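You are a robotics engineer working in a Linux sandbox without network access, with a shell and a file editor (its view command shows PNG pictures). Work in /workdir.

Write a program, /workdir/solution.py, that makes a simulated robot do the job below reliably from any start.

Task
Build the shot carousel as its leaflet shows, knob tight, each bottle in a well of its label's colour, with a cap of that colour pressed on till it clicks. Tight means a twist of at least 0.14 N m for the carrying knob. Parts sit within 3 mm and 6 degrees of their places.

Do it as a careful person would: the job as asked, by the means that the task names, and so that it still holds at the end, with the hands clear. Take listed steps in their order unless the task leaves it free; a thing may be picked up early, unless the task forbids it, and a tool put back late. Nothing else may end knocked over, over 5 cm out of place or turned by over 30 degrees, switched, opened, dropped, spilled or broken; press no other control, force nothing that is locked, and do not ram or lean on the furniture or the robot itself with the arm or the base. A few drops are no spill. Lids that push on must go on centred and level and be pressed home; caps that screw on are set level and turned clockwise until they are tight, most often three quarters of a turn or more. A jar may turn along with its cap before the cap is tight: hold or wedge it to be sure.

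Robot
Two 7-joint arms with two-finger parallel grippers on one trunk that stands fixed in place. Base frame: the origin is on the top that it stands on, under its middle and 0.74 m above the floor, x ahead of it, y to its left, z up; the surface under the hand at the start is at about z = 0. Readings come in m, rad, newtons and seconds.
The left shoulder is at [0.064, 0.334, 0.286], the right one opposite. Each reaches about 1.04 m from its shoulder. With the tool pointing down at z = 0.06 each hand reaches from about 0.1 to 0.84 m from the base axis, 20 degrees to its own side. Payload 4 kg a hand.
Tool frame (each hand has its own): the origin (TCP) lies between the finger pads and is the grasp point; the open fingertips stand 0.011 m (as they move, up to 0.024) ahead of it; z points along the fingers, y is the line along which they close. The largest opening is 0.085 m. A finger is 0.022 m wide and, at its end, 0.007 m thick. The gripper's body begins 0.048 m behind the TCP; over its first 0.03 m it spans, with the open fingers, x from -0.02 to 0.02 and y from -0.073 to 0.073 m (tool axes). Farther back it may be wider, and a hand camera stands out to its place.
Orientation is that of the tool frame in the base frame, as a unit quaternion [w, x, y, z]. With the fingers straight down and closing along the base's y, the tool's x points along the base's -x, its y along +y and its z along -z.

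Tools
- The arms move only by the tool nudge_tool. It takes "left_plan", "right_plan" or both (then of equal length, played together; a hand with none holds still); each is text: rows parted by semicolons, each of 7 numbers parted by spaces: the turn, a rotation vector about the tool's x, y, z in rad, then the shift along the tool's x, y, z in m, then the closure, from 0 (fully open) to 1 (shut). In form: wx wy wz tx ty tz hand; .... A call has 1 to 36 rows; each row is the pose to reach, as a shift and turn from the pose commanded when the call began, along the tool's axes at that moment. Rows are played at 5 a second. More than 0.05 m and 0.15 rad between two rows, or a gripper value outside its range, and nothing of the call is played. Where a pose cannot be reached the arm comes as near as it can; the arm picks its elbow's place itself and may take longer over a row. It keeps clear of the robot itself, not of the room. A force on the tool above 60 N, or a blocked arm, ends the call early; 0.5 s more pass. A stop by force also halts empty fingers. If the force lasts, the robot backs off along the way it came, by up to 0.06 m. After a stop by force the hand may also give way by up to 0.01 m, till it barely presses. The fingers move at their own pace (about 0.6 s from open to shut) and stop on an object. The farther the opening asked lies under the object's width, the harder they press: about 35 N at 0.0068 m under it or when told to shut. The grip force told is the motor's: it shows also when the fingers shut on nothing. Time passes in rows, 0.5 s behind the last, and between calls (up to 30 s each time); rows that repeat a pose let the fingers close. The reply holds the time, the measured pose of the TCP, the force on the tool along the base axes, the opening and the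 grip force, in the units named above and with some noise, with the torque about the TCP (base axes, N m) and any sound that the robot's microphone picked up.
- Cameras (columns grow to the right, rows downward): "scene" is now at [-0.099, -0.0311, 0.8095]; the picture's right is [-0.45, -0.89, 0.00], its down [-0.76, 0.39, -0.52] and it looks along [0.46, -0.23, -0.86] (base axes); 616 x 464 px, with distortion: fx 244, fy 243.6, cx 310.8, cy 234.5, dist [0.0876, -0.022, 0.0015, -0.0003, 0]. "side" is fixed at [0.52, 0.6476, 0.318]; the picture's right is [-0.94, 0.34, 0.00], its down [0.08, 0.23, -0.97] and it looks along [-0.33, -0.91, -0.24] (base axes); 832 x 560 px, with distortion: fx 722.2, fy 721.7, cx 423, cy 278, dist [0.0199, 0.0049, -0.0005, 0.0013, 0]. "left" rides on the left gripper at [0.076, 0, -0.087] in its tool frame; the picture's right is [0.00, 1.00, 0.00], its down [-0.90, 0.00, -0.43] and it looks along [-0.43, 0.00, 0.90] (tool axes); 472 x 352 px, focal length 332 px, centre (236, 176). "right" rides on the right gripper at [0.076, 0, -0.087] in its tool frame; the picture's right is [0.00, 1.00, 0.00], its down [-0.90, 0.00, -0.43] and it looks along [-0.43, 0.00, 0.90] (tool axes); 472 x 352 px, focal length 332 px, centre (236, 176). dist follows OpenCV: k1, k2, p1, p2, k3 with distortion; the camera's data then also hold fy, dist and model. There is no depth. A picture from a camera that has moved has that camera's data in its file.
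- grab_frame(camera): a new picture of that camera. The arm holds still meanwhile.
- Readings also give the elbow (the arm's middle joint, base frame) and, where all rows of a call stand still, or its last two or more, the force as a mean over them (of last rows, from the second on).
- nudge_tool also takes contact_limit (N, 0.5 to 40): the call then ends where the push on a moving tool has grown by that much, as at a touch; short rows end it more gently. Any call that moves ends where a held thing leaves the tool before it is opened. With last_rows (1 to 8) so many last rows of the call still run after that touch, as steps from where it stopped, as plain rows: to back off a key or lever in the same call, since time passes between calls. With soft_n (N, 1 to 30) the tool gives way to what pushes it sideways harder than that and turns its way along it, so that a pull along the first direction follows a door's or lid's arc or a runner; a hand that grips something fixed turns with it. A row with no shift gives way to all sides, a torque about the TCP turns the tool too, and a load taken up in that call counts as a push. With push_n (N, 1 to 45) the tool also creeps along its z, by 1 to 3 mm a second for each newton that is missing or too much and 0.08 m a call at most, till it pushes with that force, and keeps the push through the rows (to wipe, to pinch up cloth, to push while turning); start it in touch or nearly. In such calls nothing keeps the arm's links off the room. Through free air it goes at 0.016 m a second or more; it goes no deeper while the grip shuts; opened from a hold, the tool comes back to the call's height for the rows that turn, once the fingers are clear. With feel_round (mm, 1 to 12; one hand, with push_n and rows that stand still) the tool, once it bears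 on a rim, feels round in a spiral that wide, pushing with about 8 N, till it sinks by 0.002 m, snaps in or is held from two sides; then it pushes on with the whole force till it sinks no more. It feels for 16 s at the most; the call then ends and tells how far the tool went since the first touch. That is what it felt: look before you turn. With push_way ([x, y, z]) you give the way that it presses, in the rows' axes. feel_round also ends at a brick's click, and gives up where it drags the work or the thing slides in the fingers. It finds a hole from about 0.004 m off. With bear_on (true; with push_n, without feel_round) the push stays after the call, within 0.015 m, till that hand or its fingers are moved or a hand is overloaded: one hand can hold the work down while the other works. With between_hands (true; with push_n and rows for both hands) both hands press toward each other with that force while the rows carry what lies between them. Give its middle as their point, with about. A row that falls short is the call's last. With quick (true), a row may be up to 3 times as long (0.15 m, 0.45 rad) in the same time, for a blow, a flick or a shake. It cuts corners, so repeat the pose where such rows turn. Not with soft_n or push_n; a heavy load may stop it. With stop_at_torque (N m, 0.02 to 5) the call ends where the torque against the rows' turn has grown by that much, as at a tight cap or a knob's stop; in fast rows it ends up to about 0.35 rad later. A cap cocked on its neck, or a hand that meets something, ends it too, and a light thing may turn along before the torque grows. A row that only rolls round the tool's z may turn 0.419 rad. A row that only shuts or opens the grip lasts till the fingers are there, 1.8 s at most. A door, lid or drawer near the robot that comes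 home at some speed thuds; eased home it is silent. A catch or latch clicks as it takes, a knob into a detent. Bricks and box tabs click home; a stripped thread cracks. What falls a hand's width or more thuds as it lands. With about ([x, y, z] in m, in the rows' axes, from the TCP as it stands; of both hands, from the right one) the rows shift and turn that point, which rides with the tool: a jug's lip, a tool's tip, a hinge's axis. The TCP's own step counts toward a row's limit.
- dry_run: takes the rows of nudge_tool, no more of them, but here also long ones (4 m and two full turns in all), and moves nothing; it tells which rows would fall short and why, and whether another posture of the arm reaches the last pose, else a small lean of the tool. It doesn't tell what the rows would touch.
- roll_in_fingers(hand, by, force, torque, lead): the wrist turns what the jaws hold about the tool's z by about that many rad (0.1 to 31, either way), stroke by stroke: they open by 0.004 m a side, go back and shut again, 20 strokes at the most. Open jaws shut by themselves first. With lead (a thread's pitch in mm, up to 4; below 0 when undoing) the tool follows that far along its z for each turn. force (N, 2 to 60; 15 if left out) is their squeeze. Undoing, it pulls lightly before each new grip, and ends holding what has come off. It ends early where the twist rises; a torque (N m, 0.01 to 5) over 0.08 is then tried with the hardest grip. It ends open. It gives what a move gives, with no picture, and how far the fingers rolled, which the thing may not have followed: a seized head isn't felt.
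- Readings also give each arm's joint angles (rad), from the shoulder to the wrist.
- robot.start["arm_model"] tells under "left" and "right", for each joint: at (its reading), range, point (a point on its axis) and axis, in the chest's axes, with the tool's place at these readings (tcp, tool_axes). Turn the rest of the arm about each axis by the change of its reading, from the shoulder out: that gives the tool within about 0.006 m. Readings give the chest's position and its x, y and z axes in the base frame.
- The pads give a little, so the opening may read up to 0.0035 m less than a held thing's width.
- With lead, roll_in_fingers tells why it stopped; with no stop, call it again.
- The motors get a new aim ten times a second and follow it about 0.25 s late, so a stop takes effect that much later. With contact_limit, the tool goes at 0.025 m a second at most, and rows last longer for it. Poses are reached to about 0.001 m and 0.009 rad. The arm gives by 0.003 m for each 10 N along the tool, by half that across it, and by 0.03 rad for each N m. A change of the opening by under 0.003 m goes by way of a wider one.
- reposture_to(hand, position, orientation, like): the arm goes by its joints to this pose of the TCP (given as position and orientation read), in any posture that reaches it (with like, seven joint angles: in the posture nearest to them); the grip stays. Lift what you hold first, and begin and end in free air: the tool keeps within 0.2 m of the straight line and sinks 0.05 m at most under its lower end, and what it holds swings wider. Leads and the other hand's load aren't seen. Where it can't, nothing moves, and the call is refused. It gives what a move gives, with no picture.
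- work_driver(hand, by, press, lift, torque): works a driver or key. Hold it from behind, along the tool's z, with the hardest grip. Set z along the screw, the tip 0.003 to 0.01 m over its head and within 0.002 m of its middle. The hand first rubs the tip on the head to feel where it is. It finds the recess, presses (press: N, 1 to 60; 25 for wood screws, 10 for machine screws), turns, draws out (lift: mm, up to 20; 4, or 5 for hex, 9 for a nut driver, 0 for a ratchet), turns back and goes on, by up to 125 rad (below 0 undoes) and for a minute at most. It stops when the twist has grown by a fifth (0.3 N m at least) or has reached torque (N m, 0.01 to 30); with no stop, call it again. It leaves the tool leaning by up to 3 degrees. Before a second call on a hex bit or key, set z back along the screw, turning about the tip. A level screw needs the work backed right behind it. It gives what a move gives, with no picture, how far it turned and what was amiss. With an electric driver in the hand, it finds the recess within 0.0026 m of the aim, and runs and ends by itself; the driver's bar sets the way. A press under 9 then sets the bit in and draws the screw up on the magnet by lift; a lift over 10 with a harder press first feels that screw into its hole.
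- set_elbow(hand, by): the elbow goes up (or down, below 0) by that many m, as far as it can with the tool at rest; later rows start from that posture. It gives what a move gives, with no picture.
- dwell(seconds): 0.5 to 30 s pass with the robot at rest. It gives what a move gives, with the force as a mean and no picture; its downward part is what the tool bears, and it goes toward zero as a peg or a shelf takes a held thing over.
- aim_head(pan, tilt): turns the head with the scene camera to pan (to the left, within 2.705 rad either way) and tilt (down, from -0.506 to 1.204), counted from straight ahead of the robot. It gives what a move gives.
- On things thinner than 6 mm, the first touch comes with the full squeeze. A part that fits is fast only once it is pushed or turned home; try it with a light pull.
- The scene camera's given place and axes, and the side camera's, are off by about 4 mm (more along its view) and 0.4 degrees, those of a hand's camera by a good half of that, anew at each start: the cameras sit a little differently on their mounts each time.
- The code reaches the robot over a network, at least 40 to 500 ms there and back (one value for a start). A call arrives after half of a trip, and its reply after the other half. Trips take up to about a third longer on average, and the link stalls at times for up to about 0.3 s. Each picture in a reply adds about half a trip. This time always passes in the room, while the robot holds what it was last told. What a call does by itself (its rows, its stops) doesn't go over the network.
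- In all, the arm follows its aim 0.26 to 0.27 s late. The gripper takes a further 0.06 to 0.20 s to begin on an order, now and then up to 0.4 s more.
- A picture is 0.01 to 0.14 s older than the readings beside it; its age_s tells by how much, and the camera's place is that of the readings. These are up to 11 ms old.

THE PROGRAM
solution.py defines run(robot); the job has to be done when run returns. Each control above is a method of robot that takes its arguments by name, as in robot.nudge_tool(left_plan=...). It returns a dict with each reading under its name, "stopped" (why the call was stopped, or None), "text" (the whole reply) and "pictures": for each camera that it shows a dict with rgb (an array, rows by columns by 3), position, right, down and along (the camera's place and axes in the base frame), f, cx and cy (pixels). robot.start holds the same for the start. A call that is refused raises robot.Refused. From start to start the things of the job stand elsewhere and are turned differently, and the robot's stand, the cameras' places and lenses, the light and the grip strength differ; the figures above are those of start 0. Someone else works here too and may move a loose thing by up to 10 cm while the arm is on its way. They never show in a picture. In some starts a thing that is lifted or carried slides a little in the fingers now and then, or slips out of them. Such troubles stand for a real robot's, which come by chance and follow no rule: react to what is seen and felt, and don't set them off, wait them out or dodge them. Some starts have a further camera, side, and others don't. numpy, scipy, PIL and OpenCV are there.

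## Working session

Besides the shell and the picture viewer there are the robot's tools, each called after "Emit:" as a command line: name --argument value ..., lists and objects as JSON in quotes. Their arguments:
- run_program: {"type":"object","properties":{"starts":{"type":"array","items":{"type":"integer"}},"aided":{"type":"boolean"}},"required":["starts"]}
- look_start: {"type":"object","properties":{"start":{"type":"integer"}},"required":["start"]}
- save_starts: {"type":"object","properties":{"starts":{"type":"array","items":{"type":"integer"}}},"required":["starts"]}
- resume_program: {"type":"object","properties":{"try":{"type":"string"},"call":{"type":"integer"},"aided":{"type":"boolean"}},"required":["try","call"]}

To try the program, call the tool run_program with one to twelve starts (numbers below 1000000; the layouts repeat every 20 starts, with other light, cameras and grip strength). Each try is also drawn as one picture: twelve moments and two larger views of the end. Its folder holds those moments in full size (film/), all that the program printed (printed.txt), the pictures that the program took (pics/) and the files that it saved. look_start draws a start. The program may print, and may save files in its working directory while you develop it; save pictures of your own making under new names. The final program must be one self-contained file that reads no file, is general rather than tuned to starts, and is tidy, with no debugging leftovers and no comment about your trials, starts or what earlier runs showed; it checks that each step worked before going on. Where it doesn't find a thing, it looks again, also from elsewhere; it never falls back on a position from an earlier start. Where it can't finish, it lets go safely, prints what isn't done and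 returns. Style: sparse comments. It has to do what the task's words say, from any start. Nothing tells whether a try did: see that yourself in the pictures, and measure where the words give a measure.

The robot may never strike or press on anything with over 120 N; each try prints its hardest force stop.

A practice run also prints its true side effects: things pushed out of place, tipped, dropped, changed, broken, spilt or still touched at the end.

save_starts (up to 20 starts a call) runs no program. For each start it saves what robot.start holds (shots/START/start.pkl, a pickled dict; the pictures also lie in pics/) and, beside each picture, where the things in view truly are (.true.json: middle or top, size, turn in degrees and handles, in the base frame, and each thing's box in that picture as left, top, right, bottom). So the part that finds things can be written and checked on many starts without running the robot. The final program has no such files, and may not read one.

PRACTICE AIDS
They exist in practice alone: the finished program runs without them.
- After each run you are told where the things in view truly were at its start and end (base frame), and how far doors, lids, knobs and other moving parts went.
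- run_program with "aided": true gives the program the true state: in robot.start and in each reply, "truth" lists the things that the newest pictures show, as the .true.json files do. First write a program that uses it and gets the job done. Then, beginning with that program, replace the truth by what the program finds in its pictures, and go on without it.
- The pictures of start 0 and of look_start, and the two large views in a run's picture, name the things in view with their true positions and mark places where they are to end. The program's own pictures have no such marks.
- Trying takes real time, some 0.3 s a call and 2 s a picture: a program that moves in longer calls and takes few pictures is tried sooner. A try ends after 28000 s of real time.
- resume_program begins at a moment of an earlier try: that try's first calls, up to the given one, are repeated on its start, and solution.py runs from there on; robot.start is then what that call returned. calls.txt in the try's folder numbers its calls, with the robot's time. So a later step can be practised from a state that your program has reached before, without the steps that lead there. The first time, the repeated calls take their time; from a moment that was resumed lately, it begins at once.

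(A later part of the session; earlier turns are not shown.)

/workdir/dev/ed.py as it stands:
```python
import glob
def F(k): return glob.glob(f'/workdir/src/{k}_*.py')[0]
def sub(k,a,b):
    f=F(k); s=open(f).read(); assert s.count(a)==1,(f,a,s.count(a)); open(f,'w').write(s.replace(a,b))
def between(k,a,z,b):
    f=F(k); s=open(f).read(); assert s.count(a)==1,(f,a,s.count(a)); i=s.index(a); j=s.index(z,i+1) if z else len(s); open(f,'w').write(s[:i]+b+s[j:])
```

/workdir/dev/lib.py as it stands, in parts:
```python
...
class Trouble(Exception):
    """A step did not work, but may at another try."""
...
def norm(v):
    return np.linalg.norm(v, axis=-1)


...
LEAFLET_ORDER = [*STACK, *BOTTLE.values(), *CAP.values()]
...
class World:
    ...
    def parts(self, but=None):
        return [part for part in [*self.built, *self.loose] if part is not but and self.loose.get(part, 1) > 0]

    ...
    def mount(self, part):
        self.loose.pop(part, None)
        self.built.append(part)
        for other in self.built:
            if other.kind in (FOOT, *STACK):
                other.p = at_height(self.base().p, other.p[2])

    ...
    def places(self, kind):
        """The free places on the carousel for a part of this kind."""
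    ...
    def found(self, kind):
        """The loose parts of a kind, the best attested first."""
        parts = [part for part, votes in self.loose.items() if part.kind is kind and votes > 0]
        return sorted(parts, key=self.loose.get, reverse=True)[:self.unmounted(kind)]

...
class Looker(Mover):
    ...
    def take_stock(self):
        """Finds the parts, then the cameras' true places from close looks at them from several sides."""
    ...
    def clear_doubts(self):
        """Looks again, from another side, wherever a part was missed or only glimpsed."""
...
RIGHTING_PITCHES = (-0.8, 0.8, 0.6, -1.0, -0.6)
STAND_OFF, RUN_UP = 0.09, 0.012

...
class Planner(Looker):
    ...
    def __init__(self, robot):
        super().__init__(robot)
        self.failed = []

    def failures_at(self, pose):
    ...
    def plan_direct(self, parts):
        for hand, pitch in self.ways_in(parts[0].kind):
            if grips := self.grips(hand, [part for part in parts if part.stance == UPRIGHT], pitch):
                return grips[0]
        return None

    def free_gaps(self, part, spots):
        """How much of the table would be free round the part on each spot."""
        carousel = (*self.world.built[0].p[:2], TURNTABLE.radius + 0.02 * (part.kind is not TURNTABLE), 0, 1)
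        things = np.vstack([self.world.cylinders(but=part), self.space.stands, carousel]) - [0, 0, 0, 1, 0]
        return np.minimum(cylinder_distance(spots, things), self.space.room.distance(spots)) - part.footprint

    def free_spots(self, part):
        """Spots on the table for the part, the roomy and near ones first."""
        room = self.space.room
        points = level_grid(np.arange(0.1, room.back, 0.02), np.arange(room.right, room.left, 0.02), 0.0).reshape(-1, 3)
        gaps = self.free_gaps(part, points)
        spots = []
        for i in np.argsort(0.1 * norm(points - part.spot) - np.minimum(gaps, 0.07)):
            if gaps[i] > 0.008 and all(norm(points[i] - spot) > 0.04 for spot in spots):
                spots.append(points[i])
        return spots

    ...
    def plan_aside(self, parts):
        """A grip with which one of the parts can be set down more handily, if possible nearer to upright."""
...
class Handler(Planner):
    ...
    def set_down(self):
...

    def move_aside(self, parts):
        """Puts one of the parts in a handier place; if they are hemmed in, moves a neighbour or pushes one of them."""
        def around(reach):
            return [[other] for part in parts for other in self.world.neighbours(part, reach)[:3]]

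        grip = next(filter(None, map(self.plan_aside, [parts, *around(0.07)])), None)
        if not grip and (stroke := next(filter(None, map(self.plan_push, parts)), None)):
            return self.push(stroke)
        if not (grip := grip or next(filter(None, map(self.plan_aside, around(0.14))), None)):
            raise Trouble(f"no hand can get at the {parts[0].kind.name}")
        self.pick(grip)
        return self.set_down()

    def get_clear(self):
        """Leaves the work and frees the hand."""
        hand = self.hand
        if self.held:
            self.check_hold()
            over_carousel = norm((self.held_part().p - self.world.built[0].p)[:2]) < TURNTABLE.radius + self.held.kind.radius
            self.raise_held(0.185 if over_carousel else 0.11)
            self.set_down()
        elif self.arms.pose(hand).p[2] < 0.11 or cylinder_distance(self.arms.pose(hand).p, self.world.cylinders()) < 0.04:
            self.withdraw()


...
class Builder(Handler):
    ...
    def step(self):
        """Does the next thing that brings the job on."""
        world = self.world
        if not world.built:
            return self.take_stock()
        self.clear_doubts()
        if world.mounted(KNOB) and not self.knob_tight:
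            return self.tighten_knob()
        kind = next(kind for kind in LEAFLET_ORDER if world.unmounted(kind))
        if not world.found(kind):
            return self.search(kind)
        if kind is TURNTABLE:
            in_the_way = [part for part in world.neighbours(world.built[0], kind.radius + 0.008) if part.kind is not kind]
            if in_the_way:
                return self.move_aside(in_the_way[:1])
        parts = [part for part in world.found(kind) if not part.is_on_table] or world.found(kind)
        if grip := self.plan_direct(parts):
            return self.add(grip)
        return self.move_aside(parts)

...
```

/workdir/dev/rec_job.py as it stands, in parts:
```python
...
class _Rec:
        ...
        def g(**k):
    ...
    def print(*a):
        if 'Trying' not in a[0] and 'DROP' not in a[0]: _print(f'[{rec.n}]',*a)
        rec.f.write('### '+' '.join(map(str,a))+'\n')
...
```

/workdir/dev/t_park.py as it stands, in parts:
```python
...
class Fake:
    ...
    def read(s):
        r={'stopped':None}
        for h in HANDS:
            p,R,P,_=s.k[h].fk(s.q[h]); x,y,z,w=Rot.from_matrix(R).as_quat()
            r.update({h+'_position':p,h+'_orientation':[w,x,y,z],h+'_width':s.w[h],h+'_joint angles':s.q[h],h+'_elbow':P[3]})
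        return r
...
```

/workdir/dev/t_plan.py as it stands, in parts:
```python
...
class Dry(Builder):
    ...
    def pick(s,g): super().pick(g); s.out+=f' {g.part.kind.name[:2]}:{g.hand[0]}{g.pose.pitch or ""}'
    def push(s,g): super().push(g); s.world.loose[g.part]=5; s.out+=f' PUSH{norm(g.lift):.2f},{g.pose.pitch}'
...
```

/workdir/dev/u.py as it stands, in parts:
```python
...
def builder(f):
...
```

```bash
cd /workdir && PYTHONPATH=dev python3 - <<'E'
from ed import *
sub('i','''        self.failed = []
''','''        self.failed, self.hemmed_in = [], []
''')
sub('i','STAND_OFF, RUN_UP = 0.09, 0.012','STAND_OFF, RUN_UP, CLEARING = 0.09, 0.012, 0.14')
sub('i','''        gaps = self.free_gaps(part, points)
        spots = []
''','''        for other in self.hemmed_in:
            points = points[norm(points - other.spot) > CLEARING + part.footprint + 0.005]
        gaps = self.free_gaps(part, points)
        spots = []
''')
between('j','    def move_aside','    def get_clear','''    def move_aside(self, parts):
        """Puts one of the parts in a handier place; if they are hemmed in, moves a neighbour or pushes one of them."""
        def plan_clearing(reach):
            neighbours = [other for part in parts for other in self.world.neighbours(part, reach)[:3] if other not in parts]
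            return next(filter(None, (self.plan_aside([other]) for other in neighbours)), None)

        if not (grip := self.plan_aside(parts)):
            self.hemmed_in = parts
            grip = plan_clearing(CLEARING / 2)
        if not grip and (stroke := next(filter(None, map(self.plan_push, parts)), None)):
            return self.push(stroke)
        if not (grip := grip or plan_clearing(CLEARING)):
            raise Trouble(f"no hand can get at the {parts[0].kind.name}")
        self.pick(grip)
        return self.set_down()

''')
sub('j','''            return self.take_stock()
        self.clear_doubts()''','''            return self.take_stock()
        self.hemmed_in = []
        self.clear_doubts()''')
s=open('dev/t_drop.py').read(); open('dev/t_drop.py','w').write(s.replace("      try:\n        mine","      try:\n        b.hemmed_in=[]\n        mine"))
s=open('dev/t_plan.py').read(); open('dev/t_plan.py','w').write(s.replace("            n+=1\n","            n+=1; b.hemmed_in=[]\n"))
E
cat > dev/t_state.py <<'E'
from t_drop import *
def dry(f):
    b0=builder(f); b0.world.update(b0.view)
    st=dict(b0.robot.start); st.update({k:v for k,v in b0.arms.reading.items() if k!='pictures'})
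    b=Dry(Fake(st)); b.hand=b0.hand; b.space.room=b0.space.room; w=b.world; w.loose=b0.world.loose; w.built=b0.world.built
    def update(view,held=()):
        for p in w.loose: w.loose[p]+=1
        return True
    w.update=update
    return b
def clear(b):
    w=b.world; kind=next(filter(w.unmounted,LEAFLET_ORDER))
    for i in range(30):
        b.hemmed_in=[]
        if not w.found(kind): return 'ok'+b.out
        try:
            if g:=b.plan_direct(w.found(kind)): del w.loose[g.part]; w.mount(w.places(kind)[0]); b.out+=' IN'
            else: b.move_aside(w.found(kind))
        except Trouble as e:
            b.out+=f' !{e}'
            if 'no hand' in str(e): break
    return 'FAIL'+b.out
if __name__=='__main__': print(clear(dry(sys.argv[1])))
E
time dev/py dev/t_state.py $(ls runs/028_start89/g037[12].pkl); time dev/py dev/t_drop.py "[74]" v; dev/lg 028_start85 106 126 150
```

```text
ok gr:l>s1 tu:l>s1 PUSH0.05,0.0 gi:r0.6>s1 IN gi:r0.6>s1 IN
ok   gi:l0.2>s1 gi:l-0.8>s1 | 74 ginger bottle s0 [ 0.16 -0.34] car 0.46 room 0.08 stand 0.05 14s
1 of 1 []
106 step/pick/reach_round/move t183 l [298.6, 292.1, 54.5] E[205, 194] F[-0.9, -0.1, -0.3] Tz0.03 w50.1  
107 pick/close_on/settle/move t184 l [299.7, 290.8, 55.7] E[206, 194] F[0.2, -0.1, -0.5] Tz-0.01 w50.1  
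108 pick/close_on/settle/move t185 l [300.8, 291.2, 55.7] E[206, 194] F[0.0, 0.2, 0.2] Tz0.02 w50.1  
109 step/pick/close_on/grip t186 l [300.8, 291.3, 55.7] E[206, 194] F[0.0, -0.8, -0.2] Tz0.05 w0.0  
110 step/pick/close_on/grip t188 l [300.8, 291.3, 55.7] E[206, 194] F[-0.7, -0.2, 0.5] Tz-0.01 w49.6  
### Trying again: the fingers did not close on the turntable.
111 advance/get_clear/withdraw/move t190 l [300.9, 273.3, 143.7] E[116, 251] F[0.7, -0.6, -0.1] Tz0.01 w49.6  
113 advance/find_carousel/view_of/travel t194 l [337.6, 72.3, 323.6] E[80, 300] F[-0.1, 0.1, 0.1] Tz-0.01 w49.6  
114 advance/find_carousel/view_of/grip t195 l [337.7, 72.4, 323.5] E[80, 300] F[1.2, 0.0, -0.3] Tz-0.02 w85.0  
116 advance/find_carousel/view_of/picture PIC held=None
118 step/clear_doubts/view_of/travel t202 l [317.1, 222.8, 270.9] E[70, 326] F[0.0, -0.8, -0.1] Tz0.02 w85.0  
120 step/clear_doubts/view_of/picture PIC held=None
121 park/travel/straighten/reposture t210 l [300.6, 532.7, 439.6] E[58, 338] F[-0.4, -0.2, 0.6] Tz0.0 w85.0  
123 approach/change_to/park/travel t212 l [300.6, 532.5, 440.5] E[60, 336] F[-0.7, 0.1, -0.7] Tz-0.02 w85.0  
124 approach/change_to/park/reposture t215 l [300.8, 532.7, 440.2] E[59, 336] F[-0.1, 0.3, 0.3] Tz-0.03 w85.0  
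126 pick/make_sure/approach/travel t220 r [234.1, 268.7, 144.5] E[178, -24] F[-0.1, -1.0, -0.6] Tz0.02 w50.5  
real	0m17.437s
user	0m16.840s
sys	0m0.456s

real	0m14.168s
user	0m14.007s
sys	0m0.061s
```

```bash
cd /workdir && ls src dev && wc -l src/*.py && cat dev/build.sh
```

```text
dev:
__pycache__
base0.py
build.sh
cam0.py
drop_job.py
ed.py
ev
kin.py
lg
lib.py
mont.py
py
rec.pkl
rec_job.py
resume_job.py
slips.py
stress2_job.py
stress_job.py
survey_job.py
t_drop.py
t_fallen.py
t_foot.py
t_hollow.py
t_park.py
t_plan.py
t_slide.py
t_state.py
t_survey.py
t_top.py
t_wells.py
u.py

src:
a_head.py
b_parts.py
c_vision.py
d_space.py
e_arms.py
f_moves.py
g_world.py
h_look.py
i_plan.py
j_job.py
   99 src/a_head.py
  203 src/b_parts.py
  358 src/c_vision.py
  172 src/d_space.py
  127 src/e_arms.py
   89 src/f_moves.py
  145 src/g_world.py
  141 src/h_look.py
  183 src/i_plan.py
  375 src/j_job.py
 1892 total
#!/bin/bash
cd /workdir; cat src/[a-y]_*.py > dev/lib.py; cat dev/lib.py $1 > solution.py
```

```bash
cd /workdir && cat src/a_head.py src/b_parts.py
```

```text
"""Builds the shot carousel: ring, turntable, sleeve, knob, bottles, then caps."""
from collections import namedtuple
from dataclasses import dataclass, field
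from itertools import chain, islice, product

import cv2
import numpy as np
from scipy import ndimage
from scipy.optimize import least_squares
from scipy.spatial.transform import Rotation

HANDS = ("left", "right")
UP = np.array([0.0, 0.0, 1.0])
TAU = 2 * np.pi
MM = 0.001
YAWS = np.arange(24) * TAU / 24
MOST_STEPS = 30

OPEN = 0.0853
PAD_HALF = 0.011
PICK_SLACK, RELEASE_SLACK = 0.016, 0.01
OVER_SPINDLE = 0.1055  # lowest TCP with the palm clear of the spindle's tip
# Convex pieces of a finger, as sections: distance behind the tip, half width, inner and outer face.
FINGER_SHAPE = np.array([[(0, 11, 0, 8), (38, 11, 0, 8)], [(6, 8, 7, 13), (45, 8, 2, 15)], [(38, 15, 3, 22), (70, 20, 8, 45)]]) * MM
CAMERA_AT = np.array([0.076, 0.0, -0.087])
CAMERA_AIM = np.array([-0.34, 0.0, 0.94])
UPPER_ARM, FOREARM, WRIST_TO_TCP = 0.4208, 0.3143, 0.3095


class Trouble(Exception):
    """A step did not work, but may at another try."""


class Impasse(Exception):
    """The job cannot go on."""


def norm(v):
    return np.linalg.norm(v, axis=-1)


def unit(v):
    return v / np.maximum(norm(v), 1e-12)[..., None]


def wrap(angle):
    return (angle + np.pi) % TAU - np.pi


def turn(rotvec):
    return Rotation.from_rotvec(rotvec).as_matrix()


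def turn_z(angle):
    return turn(np.multiply.outer(angle, UP))


def turn_y(angle):
    return turn(np.multiply.outer(angle, [0.0, 1.0, 0.0]))


def heading(angle):
    return np.stack([np.cos(angle), np.sin(angle), np.zeros_like(angle)], axis=-1)


def bearing(v):
    return np.arctan2(v[..., 1], v[..., 0])


def tool_axes(yaw, pitch):
    """Fingers down, camera facing yaw; pitch swings the fingers the way that the camera faces."""
    return turn_z(yaw) @ turn_y(np.pi - np.asarray(pitch))


def at_height(point, z):
    return np.array([point[0], point[1], z])


def tip_reach(width):
    """How far the fingertips stand ahead of the TCP at this opening."""
    return np.interp(width, [0, 0.017, 0.034, 0.051, 0.068, OPEN], [0.024, 0.0244, 0.0232, 0.021, 0.0168, 0.0108])


class Pose(namedtuple("Pose", "p yaw pitch")):
    @property
    def axes(self):
        return tool_axes(self.yaw, self.pitch)

    def shifted(self, by):
        return Pose(self.p + by, self.yaw, self.pitch)

    def raised_to(self, z):
        return self.shifted(max(z - self.p[2], 0) * UP)


def frames(poses):
    return np.array([q.p for q in poses]), tool_axes([q.yaw for q in poses], [q.pitch for q in poses])


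# ---------------------------------------------------------------- the kit

WOOD = np.array([5.2, 0.13, 0.45], np.float32)
# Least and greatest lightness, hue and saturation, counted from the table's.
COLOURS = {
    "black": ((-9, -0.17, -9), (-0.2, 0.07, -0.18)),
    "brown": ((-9, 0.01, -0.4), (0.02, 0.4, 0.05)),
    "white": ((-0.8, -0.24, -9), (9, 0.1, -0.14)),
    "pale": ((-0.25, -0.22, -0.36), (9, 0.08, 0.06)),
    "wooden": ((-1.1, -0.22, -0.36), (9, 0.28, 0.25)),
    "dark": ((-9, -0.15, -0.36), (-0.2, 0.32, 9)),
    "yellow": ((-0.5, -0.35, -0.15), (9, -0.02, 9)),
    "green": ((-9, -9, -0.2), (9, -0.15, 9)),
    "orange": ((-9, 0.03, 0.03), (0.15, 9, 9)),
    "light orange": ((-0.7, -0.12, -0.28), (9, 0.4, 9)),
    "green well": ((-9, -9, -0.34), (9, -0.06, 9)),
    "orange well": ((-9, -0.14, -0.34), (9, 9, 9)),
}


class Kind:
    """A turned shape. Its profile, further circles and painted bands are (radius, height) in mm.

    Rim is the profile's clearest corner. Grip is the width in the fingers and how low their tips go;
    side grip is the width and the height at which it is taken when it lies. Hollow is two radii
    on an open underside, one outside its hole and one inside, and how much darker it is there.
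    """

    def __init__(self, name, count, profile, paint, grip, side_grip=None, marks=(), hollow=None, rim=-1, least_support=0.42):
        self.name, self.count, self.hollow, self.least_support = name, count, hollow, least_support
        self.profile = np.array(profile) * MM
        self.circles = np.array([*profile, *marks]) * MM
        self.paint = [(colour, np.array(bands) * MM) for colour, *bands in paint]
        self.flank_colour, self.flank_bands = self.paint[-1]
        self.rim = self.profile[rim]
        self.grip_width, self.grip_height = np.array(grip) * MM
        self.side_width, self.side_height = np.array(side_grip or grip) * MM
        self.topples = side_grip is not None
        self.radius, self.height = self.profile.max(axis=0)

    def radius_at(self, z):
        return np.interp(z, self.profile[:, 1], self.profile[:, 0], left=-1, right=-1)


def bottle_kind(name, count, label, juice):
    return Kind(name, count, [(17.1, 0), (17.9, 52.5), (11.2, 66.6), (11.2, 82.5), (10.3, 83.9)],
                [("white", (7, 84.2)), (juice, (14.6, 60)), (label, (17.6, 23), (17.9, 49))], (23, 67), (35.6, 38), [(17.8, 20.6)])


def cap_kind(colour, count, top):
    return Kind(colour + " cap", count, [(15.4, 0), (15.4, 16.3), (14.5, 18)],
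                [(top, (4, 18.3), (11, 18.3), (13.8, -0.3)), (colour, (15.5, 9))], (31, 5), (31, 18.5), [(12.3, 0)],
                hollow=(13.5, 10.3, 0.16), least_support=0.5)


FOOT = Kind("foot", 1, [(75, 0), (75, 15), (71.3, 20), (6, 20), (6, 135), (4.3, 135), (3.2, 150)],
            [("brown", (45, 20.5), (62, 20.5))], (12, 110), rim=1, least_support=0.36)
RING = Kind("bearing ring", 1, [(27.9, 0), (27.9, 12)], [("black", (18, 12.5))], (55.3, 3), (55.3, 17.5), [(7.4, 12)])
TURNTABLE = Kind("turntable", 1, [(105.8, 0), (105.8, 6), (17, 6), (17, 54)],
                 [("white", (102, 6.5))], (34, 31), marks=[(6.4, 54)], rim=1, least_support=0.3)
SLEEVE = Kind("sleeve", 1, [(13.9, 0), (13.9, 49.4)],
              [("pale", (10.2, 49.8)), ("dark", (3.5, 49.8)), ("wooden", (14, 12), (14, 38))], (28, 24), (28, 32), [(6.6, 0), (6.6, 49.4)])
KNOB = Kind("knob", 1, [(14.5, 0), (11, 15.7), (17.4, 23.5), (17.4, 37), (13.8, 42)],
            [("brown", (4, 42.5), (11, 42.5), (17.5, 30), (13, 8), (10, -0.3))], (35.5, 18), (35.5, 31), [(5.2, 0)],
            hollow=(9, 2.5, 0.5), least_support=0.35)
BOTTLE = {"green": bottle_kind("ginger bottle", 4, "green", "yellow"),
          "orange": bottle_kind("turmeric bottle", 3, "orange", "light orange")}
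CAP = {"green": cap_kind("green", 4, "green"), "orange": cap_kind("orange", 3, "light orange")}
KINDS = [FOOT, TURNTABLE, *BOTTLE.values(), SLEEVE, KNOB, RING, *CAP.values()]

STACK = {RING: 0.02, TURNTABLE: 0.032, SLEEVE: 0.086, KNOB: 0.1443}
LEAFLET_ORDER = [*STACK, *BOTTLE.values(), *CAP.values()]
FLAT_TOP = {FOOT: 0.0201, TURNTABLE: 0.0557}
REVERSIBLE = (RING, SLEEVE)
KNOB_LEAD, KNOB_TURN, KNOB_TORQUE = 1.25 * MM, 38.0, 0.26
CAP_SEAT = 0.069
UPRIGHT, LYING, INVERTED = 1, 0, -1
WELL_COLOURS = ["green", "orange", "green", "orange", "green", "orange", "green"]
WELL_ANGLES = np.arange(7) * TAU / 7
WELL_CIRCLE, WELL_INNER, WELL_OUTER, WELL_FLOOR, WELL_TOP = np.array([62.9, 20, 23.9, 6, 23.6]) * MM


@dataclass(eq=False)
class Part:
    """p is the middle of its underside; the last of its axes runs from there to its top."""
    kind: Kind
    p: np.ndarray
    axes: np.ndarray = field(default_factory=lambda: np.eye(3))

    def point(self, height):
        return self.p + height * self.axes[:, 2]

    @property
    def middle(self):
        return self.point(self.kind.height / 2)

    @property
    def stance(self):
        return round(self.axes[2, 2])

    @property
    def has_heading(self):
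        return self.kind is TURNTABLE or self.stance == LYING

    @property
    def grip_width(self):
        return self.kind.side_width if self.stance == LYING else self.kind.grip_width

    @property
    def spot(self):
        """The point under its middle, level with its lowest edge."""
        radii, heights = self.kind.profile.T
        return at_height(self.middle, self.p[2] + (heights * self.axes[2, 2] - radii * norm(self.axes[2, :2])).min())

    @property
    def is_on_table(self):
        return self.spot[2] < 0.01

    @property
    def footprint(self):
        return self.kind.radius if self.stance == UPRIGHT else np.hypot(self.kind.radius, self.kind.height / 2)

    def put_on(self, spot):
        return Part(self.kind, self.p + spot - self.spot, self.axes)

    def flipped(self):
        return Part(self.kind, self.point(self.kind.height), self.axes @ turn_y(np.pi))

    def wells(self, height):
        return self.point(height) + WELL_CIRCLE * heading(WELL_ANGLES) @ self.axes.T

    def spun(self, angle):
        return Part(self.kind, self.p, self.axes @ turn_z(angle))

    def moved(self, shift, swing):
        left, _, right = np.linalg.svd(swing @ self.axes)
        return Part(self.kind, swing @ self.p + shift, left @ right)

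    def contains(self, points):
        local = (points - self.p) @ self.axes
        return np.hypot(local[..., 0], local[..., 1]) < self.kind.radius_at(local[..., 2]) - 0.1 * MM

    def circle(self, radius, centre):
        angles = np.linspace(0, TAU, int(np.clip(TAU * radius / 0.0025, 16, 110)), endpoint=False)
        return centre + radius * heading(angles) @ self.axes.T, heading(angles + TAU / 4) @ self.axes.T

    def outline(self, eye):
        """Runs of points and tangents along the edges that an eye may see."""
        runs = [self.circle(r, self.point(z)) for r, z in self.kind.circles]
        x, y, above = (eye - self.p) @ self.axes
        for (r0, z0), (r1, z1) in zip(self.kind.profile, self.kind.profile[1:]):
            cosine = (r0 + (r1 - r0) * (above - z0) / max(z1 - z0, 1e-6)) / max(np.hypot(x, y), 1e-6)
            if z1 - z0 > 4 * MM and abs(cosine) < 0.9:
                for out in heading(np.arctan2(y, x) + np.arccos(cosine) * np.array([-1, 1])) @ self.axes.T:
                    runs.append(line(self.point(z0) + r0 * out, self.point(z1) + r1 * out))
        if self.kind is TURNTABLE:
            runs += [self.circle(r, well) for well in self.wells(WELL_TOP) for r in (WELL_INNER, WELL_OUTER)]
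        return runs

    def band(self, radius, height, eye):
        """The points of a painted circle that face the eye and, on a lying part, the light."""
        points, tangents = self.circle(radius, self.point(height))
        normals = np.sign(height) * self.axes[:, 2]
        below, above = self.kind.radius_at([height - 0.1 * MM, height + 0.1 * MM])
        if abs(below - radius) < MM:
            normals = unit(np.cross(tangents, normals) + normals * (below - above) / (0.2 * MM))
        return points[((normals * unit(eye - points)).sum(axis=1) > 0.25) & ((normals[..., 2] > 0.4) | (self.stance != LYING))]

    def patches(self, eye):
        for colour, bands in self.kind.paint:
            yield np.vstack([self.band(r, z, eye) for r, z in bands]), colour
        if self.kind is TURNTABLE:
            for well, colour in zip(self.wells(WELL_TOP), WELL_COLOURS):
                yield self.circle((WELL_INNER + WELL_OUTER) / 2, well)[0], colour + " well"

    def cylinders(self):
        """Upright cylinders (x, y, r, bottom, top) that cover it."""
        kind = self.kind
        if self.stance == LYING:
            heights, bottom = np.linspace(0.006, kind.height - 0.006, int(kind.height / 0.012) + 1), self.spot[2]
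            return [(*self.point(z)[:2], r + MM, bottom, self.point(z)[2] + r) for z, r in zip(heights, kind.radius_at(heights))]
        pieces = [(max(r0, r1), z0, z1) for (r0, z0), (r1, z1) in zip(kind.profile, kind.profile[1:]) if z1 > z0]
        if kind is TURNTABLE:
            pieces.append((WELL_CIRCLE + WELL_OUTER, WELL_FLOOR, WELL_TOP))
        return [(*self.p[:2], r, *sorted(self.point(z)[2] for z in ends)) for r, *ends in pieces]

    def gap_to(self, other):
        """The level distance between those pieces of the two that stand at the same height."""
        a, b = np.array(self.cylinders())[:, None], np.array(other.cylinders())
        beside = np.minimum(a[..., 4], b[:, 4]) - np.maximum(a[..., 3], b[:, 3]) > 0
        return (norm(a[..., :2] - b[:, :2]) - a[..., 2] - b[:, 2]).min(initial=1.0, where=beside)

    def spheres(self):
        radii = np.arange(self.kind.radius, 0, -0.02)
        points = [self.circle(r, self.point(z))[0][::5] for r, z in [*self.kind.profile, *((r, 0) for r in radii)]]
        return np.pad(np.vstack(points), ((0, 0), (0, 1)), constant_values=0.002)


def line(a, b):
    points = np.linspace(a, b, int(norm(np.subtract(b, a)) / 0.0025) + 2)[1:-1]
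    return points, np.broadcast_to(unit(np.subtract(b, a)), points.shape)
```

```bash
cd /workdir && cat src/j_job.py
```

```text
# ---------------------------------------------------------------- handling

class Handler(Planner):
    """Picks parts up and sets them down. Held is the part in the tool's frame, taken the grip that took it."""

    def __init__(self, robot):
        super().__init__(robot)
        self.held = self.taken = None

    def held_part(self):
        return self.held.moved(*self.arms.frame(self.hand))

    def hold(self, part):
        self.held = in_tool_frame(part, *self.arms.frame(self.hand))
        self.held.p[1] = 0

    def check_hold(self):
        if self.arms.width(self.hand) < self.taken.part.grip_width - 3.5 * MM:
            self.arms.grip(self.hand, 0)
        if self.arms.width(self.hand) < 4 * MM:
            fallen, self.held = self.held_part(), None
            self.world.loose[fallen.put_on(at_height(fallen.p, 0.0))] = self.world.loose[self.taken.part] = 0
            raise Trouble(f"the {fallen.kind.name} has slipped out of the fingers")

    def look_at_held(self):
        """Takes a picture and follows any slide of the part. Returns the picture and whether the hold is still good."""
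        view = self.picture()
        self.check_hold()
        before = self.held_part()
        part, support = find_slide(view, before)
        seen = support > 0.85 * part.kind.least_support
        if seen:
            self.hold(read_label(view, part))
        return view, seen and norm(part.axes[:, 2] - before.axes[:, 2]) < 0.12 and norm(part.middle - before.middle) < 0.4 * part.kind.height

    def carry(self, pose):
        floor = 0.11 + self.arms.frame(self.hand)[0][2] - self.held_part().spot[2]
        return self.travel(self.hand, pose, self.world.cylinders(), self.held.spheres(), floor)

    def approach(self, grip):
        """Brings the open hand before the part and takes a picture."""
        self.change_to(grip.hand)
        self.arms.set_opening(grip.hand, grip.part.grip_width + PICK_SLACK)
        if not self.travel(grip.hand, backed_off(grip.pose), self.world.cylinders()):
            raise Trouble(f"there is no way to the {grip.part.kind.name}")
        return self.picture()

    def reach_round(self, part, pose):
        if self.arms.move(self.hand, pose, step=0.005, contact_limit=5):
            raise Trouble(f"the fingers met something at the {part.kind.name}")

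    def close_on(self, part, pose):
        hand, arms = self.hand, self.arms
        arms.settle(hand, pose, within=MM)
        arms.grip(hand, 0)
        if abs(arms.width(hand) - part.grip_width) > 3.5 * MM:
            arms.grip(hand, part.grip_width + PICK_SLACK)
            raise Trouble(f"the fingers did not close on the {part.kind.name}")

    def make_sure(self, grip):
        """Brings the hand before the part, and looks whether it is still there."""
        world, part = self.world, grip.part
        self.failed.append(grip.pose)
        votes, stance = world.loose[part], part.axes[:, 2]
        world.update(self.approach(grip))
        seen = world.loose.get(part, 0) > votes
        if seen and part.axes[:, 2] @ stance < 0.9:
            raise Trouble(f"the {part.kind.name} is turned another way than it seemed")
        world.loose[part] = 0
        if not seen:
            raise Trouble(f"the {part.kind.name} is not where it was")

    def push(self, grip):
        _, hand, part, pose, stroke = grip
        offset = pose.p - part.p
        self.make_sure(grip)
        pose = pose._replace(p=part.p + offset)
        self.arms.grip(hand, 0)
        self.reach_round(part, pose)
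        self.arms.move(hand, pose.shifted(stroke), step=0.005, contact_limit=3)
        part.p = part.p + (self.arms.pose(hand).p - pose.p - RUN_UP * unit(stroke)) * [1, 1, 0]
        self.withdraw()
        self.arms.grip(hand, part.grip_width + PICK_SLACK)

    def pick(self, grip):
        _, hand, part, pose, lift = grip
        world, arms = self.world, self.arms
        self.make_sure(grip)
        pose = grip_pose(part, pose.yaw, pose.pitch)
        gaps = self.space.clearance(hand, [backed_off(pose, by) for by in (0, 0.02, 0.05)], hand_spheres(arms.width(hand)),
                                    world.cylinders(but=part), self.other_arm(hand))
        if gaps.min() < -1.5 * MM:
            raise Trouble(f"something stands too near the {part.kind.name}")
        self.reach_round(part, pose)
        self.close_on(part, pose)
        self.failed.pop()
        del world.loose[part]
        self.hold(part)
        self.taken = grip._replace(pose=pose)
        arms.move(hand, pose.shifted(lift), step=0.025)
        self.check_hold()

    def lower(self, pose, force):
        self.arms.move(self.hand, pose, step=0.004, contact_limit=force)
        self.check_hold()
        return self.held_part().spot[2]

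    def raise_held(self, height):
        if (rise := height - self.held_part().spot[2]) > 0.002:
            self.arms.move(self.hand, self.arms.pose(self.hand).shifted(rise * UP), step=0.02)
        self.check_hold()

    def let_go(self):
        self.arms.grip(self.hand, self.taken.part.grip_width + RELEASE_SLACK)
        self.held = None
        self.withdraw()

    def withdraw(self):
        self.arms.move(self.hand, backed_off(self.arms.pose(self.hand)), step=0.025)

    def try_spot(self, spot, yaw):
        """Sets the held part down there, if the spot looks and feels free."""
        if not self.carry(rest_pose(self.held, spot + 0.11 * UP, yaw)):
            return False
        self.world.update(self.look_at_held()[0], [self.held_part()])
        pose = rest_pose(self.held, spot, yaw)
        landed = carried(self.held, pose)
        if not (self.world.has_room(landed) and self.roomy(self.hand, landed, [pose], self.taken.part.grip_width + RELEASE_SLACK)):
            return False
        if not any(self.lower(pose.shifted(-0.002 * UP), force) < gap for force, gap in ((3, 0.004), (6, 0.004), (9, 0.014))):
            self.raise_held(0.11)
            return False
        self.world.loose[landed] = 1
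        self.let_go()
        self.world.update(self.picture())
        return True

    def set_down(self):
        for choosy in (True, False):
            spots = iter(self.free_spots(self.taken.part))
            for _ in range(8):
                choice = self.plan_release(self.hand, self.held, self.taken.part, spots, choosy)
                if choice and self.try_spot(*choice):
                    return
        self.put_back()

    def put_back(self):
        """Lowers the held part to where it was taken or, with no way there, onto whatever is under it."""
        _, hand, _, pose, lift = self.taken
        self.failed += [pose, pose]
        if not self.carry(pose.shifted(lift)):
            pose = self.arms.pose(hand).shifted(-self.held_part().spot[2] * UP)
        self.lower(pose, 4)
        self.world.loose[self.held_part()] = 0
        self.let_go()

    def move_aside(self, parts):
        """Puts one of the parts in a handier place; if they are hemmed in, moves a neighbour or pushes one of them."""
        def plan_clearing(reach):
            neighbours = [other for part in parts for other in self.world.neighbours(part, reach)[:3] if other not in parts]
            return next(filter(None, (self.plan_aside([other]) for other in neighbours)), None)

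        if not (grip := self.plan_aside(parts)):
            self.hemmed_in = parts
            grip = plan_clearing(CLEARING / 2)
        if not grip and (stroke := next(filter(None, map(self.plan_push, parts)), None)):
            return self.push(stroke)
        if not (grip := grip or plan_clearing(CLEARING)):
            raise Trouble(f"no hand can get at the {parts[0].kind.name}")
        self.pick(grip)
        return self.set_down()

    def get_clear(self):
        """Leaves the work and frees the hand."""
        hand = self.hand
        if self.held:
            self.check_hold()
            over_carousel = norm((self.held_part().p - self.world.built[0].p)[:2]) < TURNTABLE.radius + self.held.kind.radius
            self.raise_held(0.185 if over_carousel else 0.11)
            self.set_down()
        elif self.arms.pose(hand).p[2] < 0.11 or cylinder_distance(self.arms.pose(hand).p, self.world.cylinders()) < 0.04:
            self.withdraw()


# ---------------------------------------------------------------- the job

class Builder(Handler):
    def __init__(self, robot):
        super().__init__(robot)
        self.regrips = 0
        self.knob_turned, self.knob_tight = 0.0, False

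    def hover(self):
        """Brings the held part over a free place and looks at both. Returns the place and the tool's yaw."""
        kind, world = self.held.kind, self.world
        for _ in range(3):
            grips = self.grips(self.hand, world.places(kind), rest_pose(self.held, UP).pitch, RELEASE_SLACK)
            for grip in grips[:12:4]:
                if self.carry(rest_pose(self.held, at_height(grip.part.p, hover_height(grip.part)), grip.pose.yaw)):
                    break
            else:
                raise Trouble(f"the {kind.name} cannot reach its place as it is held")
            view, well_held = self.look_at_held()
            if self.held.kind is not kind:
                raise Trouble(f"what is held is no {kind.name}")
            if not well_held and self.regrips < 3:
                self.regrips += 1
                raise Trouble(f"the {kind.name} has slid too far in the fingers")
            if kind is not TURNTABLE and not world.update(view, [self.held_part()]):
                raise Trouble("the carousel is not where it was")
            if kind in CAP.values():
                bottle = min(world.built, key=lambda part: norm(part.point(CAP_SEAT) - grip.part.p))
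                bottle.p = (recognise(view, bottle, [*world.parts(but=bottle), self.held_part()], 0.003) or bottle).p
            place = min(world.places(kind), key=lambda place: norm(place.p - grip.part.p))
            if norm(place.p - grip.part.p) < 0.008:
                return place, grip.pose.yaw
        raise Trouble("the carousel does not stand still")

    def clicked(self):
        return any(sound in self.arms.heard for sound in ("snap", "click"))

    def insert(self, place, yaw):
        """Lowers the held part to its place, feeling for the opening where it catches. Returns whether it went in."""
        kind, hand, arms = place.kind, self.hand, self.arms
        mouth = FOOT.height if kind in STACK else place.p[2] + WELL_TOP - WELL_FLOOR
        inside = max((mouth + place.p[2]) / 2, mouth - 0.028)
        high, above, seated = (rest_pose(self.held, at_height(place.p, z), yaw) for z in (hover_height(place) - 0.008, mouth + 0.005, place.p[2]))
        arms.heard = ""
        if not arms.follow(hand, [[arms.pose(hand), high, above]], step=0.005, contact_limit=8):
            arms.settle(hand, above)
        self.check_hold()
        for attempt in range(3):
            entered = self.held_part().spot[2] < mouth - 0.004
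            if attempt == 2 and kind is not TURNTABLE and kind not in CAP.values():
                arms.press(hand, 8, feel_round=2 if entered else 4)
            here = arms.pose(hand)
            goal = here._replace(p=at_height(here.p, max(seated.p[2], OVER_SPINDLE) - 1.5 * MM))
            if self.lower(goal, 8 if entered else 4) < inside or (kind in CAP.values() and self.clicked()):
                return True
        self.raise_held(hover_height(place))
        return False

    def press_cap(self):
        for force in (15, 30):
            self.arms.press(self.hand, force)
            if self.clicked():
                return
        raise Trouble("the cap did not click")

    def free_turn(self, way):
        """How far the hand can turn on the spot, anticlockwise (1) or clockwise (-1)."""
        hand, pose = self.hand, self.arms.pose(self.hand)
        angles = np.arange(0, max(1.9 - way * self.space.roll(hand, pose), 0.25), 0.1)
        poses = [pose._replace(yaw=pose.yaw + way * angle) for angle in angles]
        gaps = self.space.clearance(hand, poses, hand_spheres(0.05), [], self.other_arm(hand), self.arms.joints(hand))
        return angles[np.minimum.accumulate(gaps) > min(gaps[0], 0.005) - 0.002][-1]

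    def start_thread(self):
        spot, yaw = self.held_part().spot, self.arms.pose(self.hand).yaw
        self.knob_turned = self.free_turn(-1)
        poses = [rest_pose(self.held, spot, yaw - angle) for angle in np.linspace(0, self.knob_turned, 12)]
        self.arms.follow(self.hand, [poses], push_n=5)

    def tighten_knob(self):
        """Runs the knob down in strokes till it is snug, then tightens it while bearing on the foot."""
        arms, (knob,) = self.arms, self.world.mounted(KNOB)
        grip = next((grip for hand in self.hands() for grip in self.grips(hand, [knob], 0.0)), None)
        if not grip or not self.world.update(self.approach(grip)):
            raise Trouble("the knob cannot be reached")
        hand, snug = self.hand, False
        self.reach_round(knob, grip_pose(knob, grip.pose.yaw, 0.0))
        for _ in range(30):
            arms.twist(hand, -self.free_turn(1), 0.4)
            self.close_on(knob, grip_pose(knob, arms.pose(hand).yaw, 0.0))
            stroke, roll, gripped_at = self.free_turn(-1), self.space.roll(hand, arms.pose(hand)), arms.frame(hand)[0]
            if snug:
                arms.press(hand, 7)
                snug = self.knob_tight = arms.twist(hand, min(stroke, 0.65), 0.02, push_n=7, stop_at_torque=KNOB_TORQUE)
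            else:
                rate = 0.4 if self.knob_turned + stroke < 0.8 * KNOB_TURN else 0.12
                snug = arms.twist(hand, stroke, rate, push_n=5, stop_at_torque=0.1)
            self.knob_turned += roll - self.space.roll(hand, arms.pose(hand))
            knob.p = (gripped_at + arms.frame(hand)[0]) / 2
            knob.p[2] = STACK[KNOB] - KNOB_LEAD * min(self.knob_turned, KNOB_TURN) / TAU
            arms.grip(hand, KNOB.grip_width + PICK_SLACK)
            if self.knob_tight:
                break
        self.withdraw()
        if not self.knob_tight or self.knob_turned < 0.6 * KNOB_TURN:
            self.knob_tight = False
            raise Impasse("the knob does not run down its thread")
        self.world.update(self.picture())

    def add(self, grip):
        kind = grip.part.kind
        self.pick(grip)
        for _ in range(2):
            place, yaw = self.hover()
            if self.insert(place, yaw):
                break
        else:
            raise Trouble(f"the {kind.name} does not go down to its place")
        if kind in CAP.values():
            self.press_cap()
        if kind is KNOB:
            self.start_thread()
        self.let_go()
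        if not self.is_filled(place, self.picture()):
            if kind not in CAP.values():
                raise Trouble(f"the {kind.name} is not seen in its place")
            self.world.mount(place)

    def step(self):
        """Does the next thing that brings the job on."""
        world = self.world
        if not world.built:
            return self.take_stock()
        self.hemmed_in = []
        self.clear_doubts()
        if world.mounted(KNOB) and not self.knob_tight:
            return self.tighten_knob()
        kind = next(kind for kind in LEAFLET_ORDER if world.unmounted(kind))
        if not world.found(kind):
            return self.search(kind)
        if kind is TURNTABLE:
            in_the_way = [part for part in world.neighbours(world.built[0], kind.radius + 0.008) if part.kind is not kind]
            if in_the_way:
                return self.move_aside(in_the_way[:1])
        parts = [part for part in world.found(kind) if not part.is_on_table] or world.found(kind)
        if grip := self.plan_direct(parts):
            return self.add(grip)
        return self.move_aside(parts)

    def not_done(self):
        left = [f"{self.world.unmounted(kind)} x {kind.name} not in place" for kind in LEAFLET_ORDER if self.world.unmounted(kind)]
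        return left + ["knob not tight"] * (not self.knob_tight)

    def advance(self):
        """Works until one more item of the job is done."""
        left, upset = self.not_done(), False
        self.regrips = 0
        for _ in range(MOST_STEPS):
            try:
                if upset:
                    self.get_clear()
                    self.find_carousel()
                upset = False
                self.step()
            except Trouble as trouble:
                print(f"Trying again: {trouble}.")
                upset = True
            if not upset and self.not_done() != left:
                return
        raise Impasse("the same step keeps failing")

    def finish(self):
        for step in (self.get_clear, self.get_clear, lambda: self.park(self.hand, self.world.cylinders())):
            try:
                step()
            except (Trouble, self.robot.Refused) as trouble:
                print(f"While getting clear: {trouble}.")


def run(robot):
    builder = Builder(robot)
    try:
        builder.measure_room()
        while builder.not_done():
            builder.advance()
    except (Trouble, Impasse, robot.Refused) as trouble:
        print(f"Stopping: {trouble}.")
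    if builder.space.room:
        builder.finish()
    left = builder.not_done()
    print(f"Not done: {'; '.join(left)}." if left else "The carousel is built.")
```

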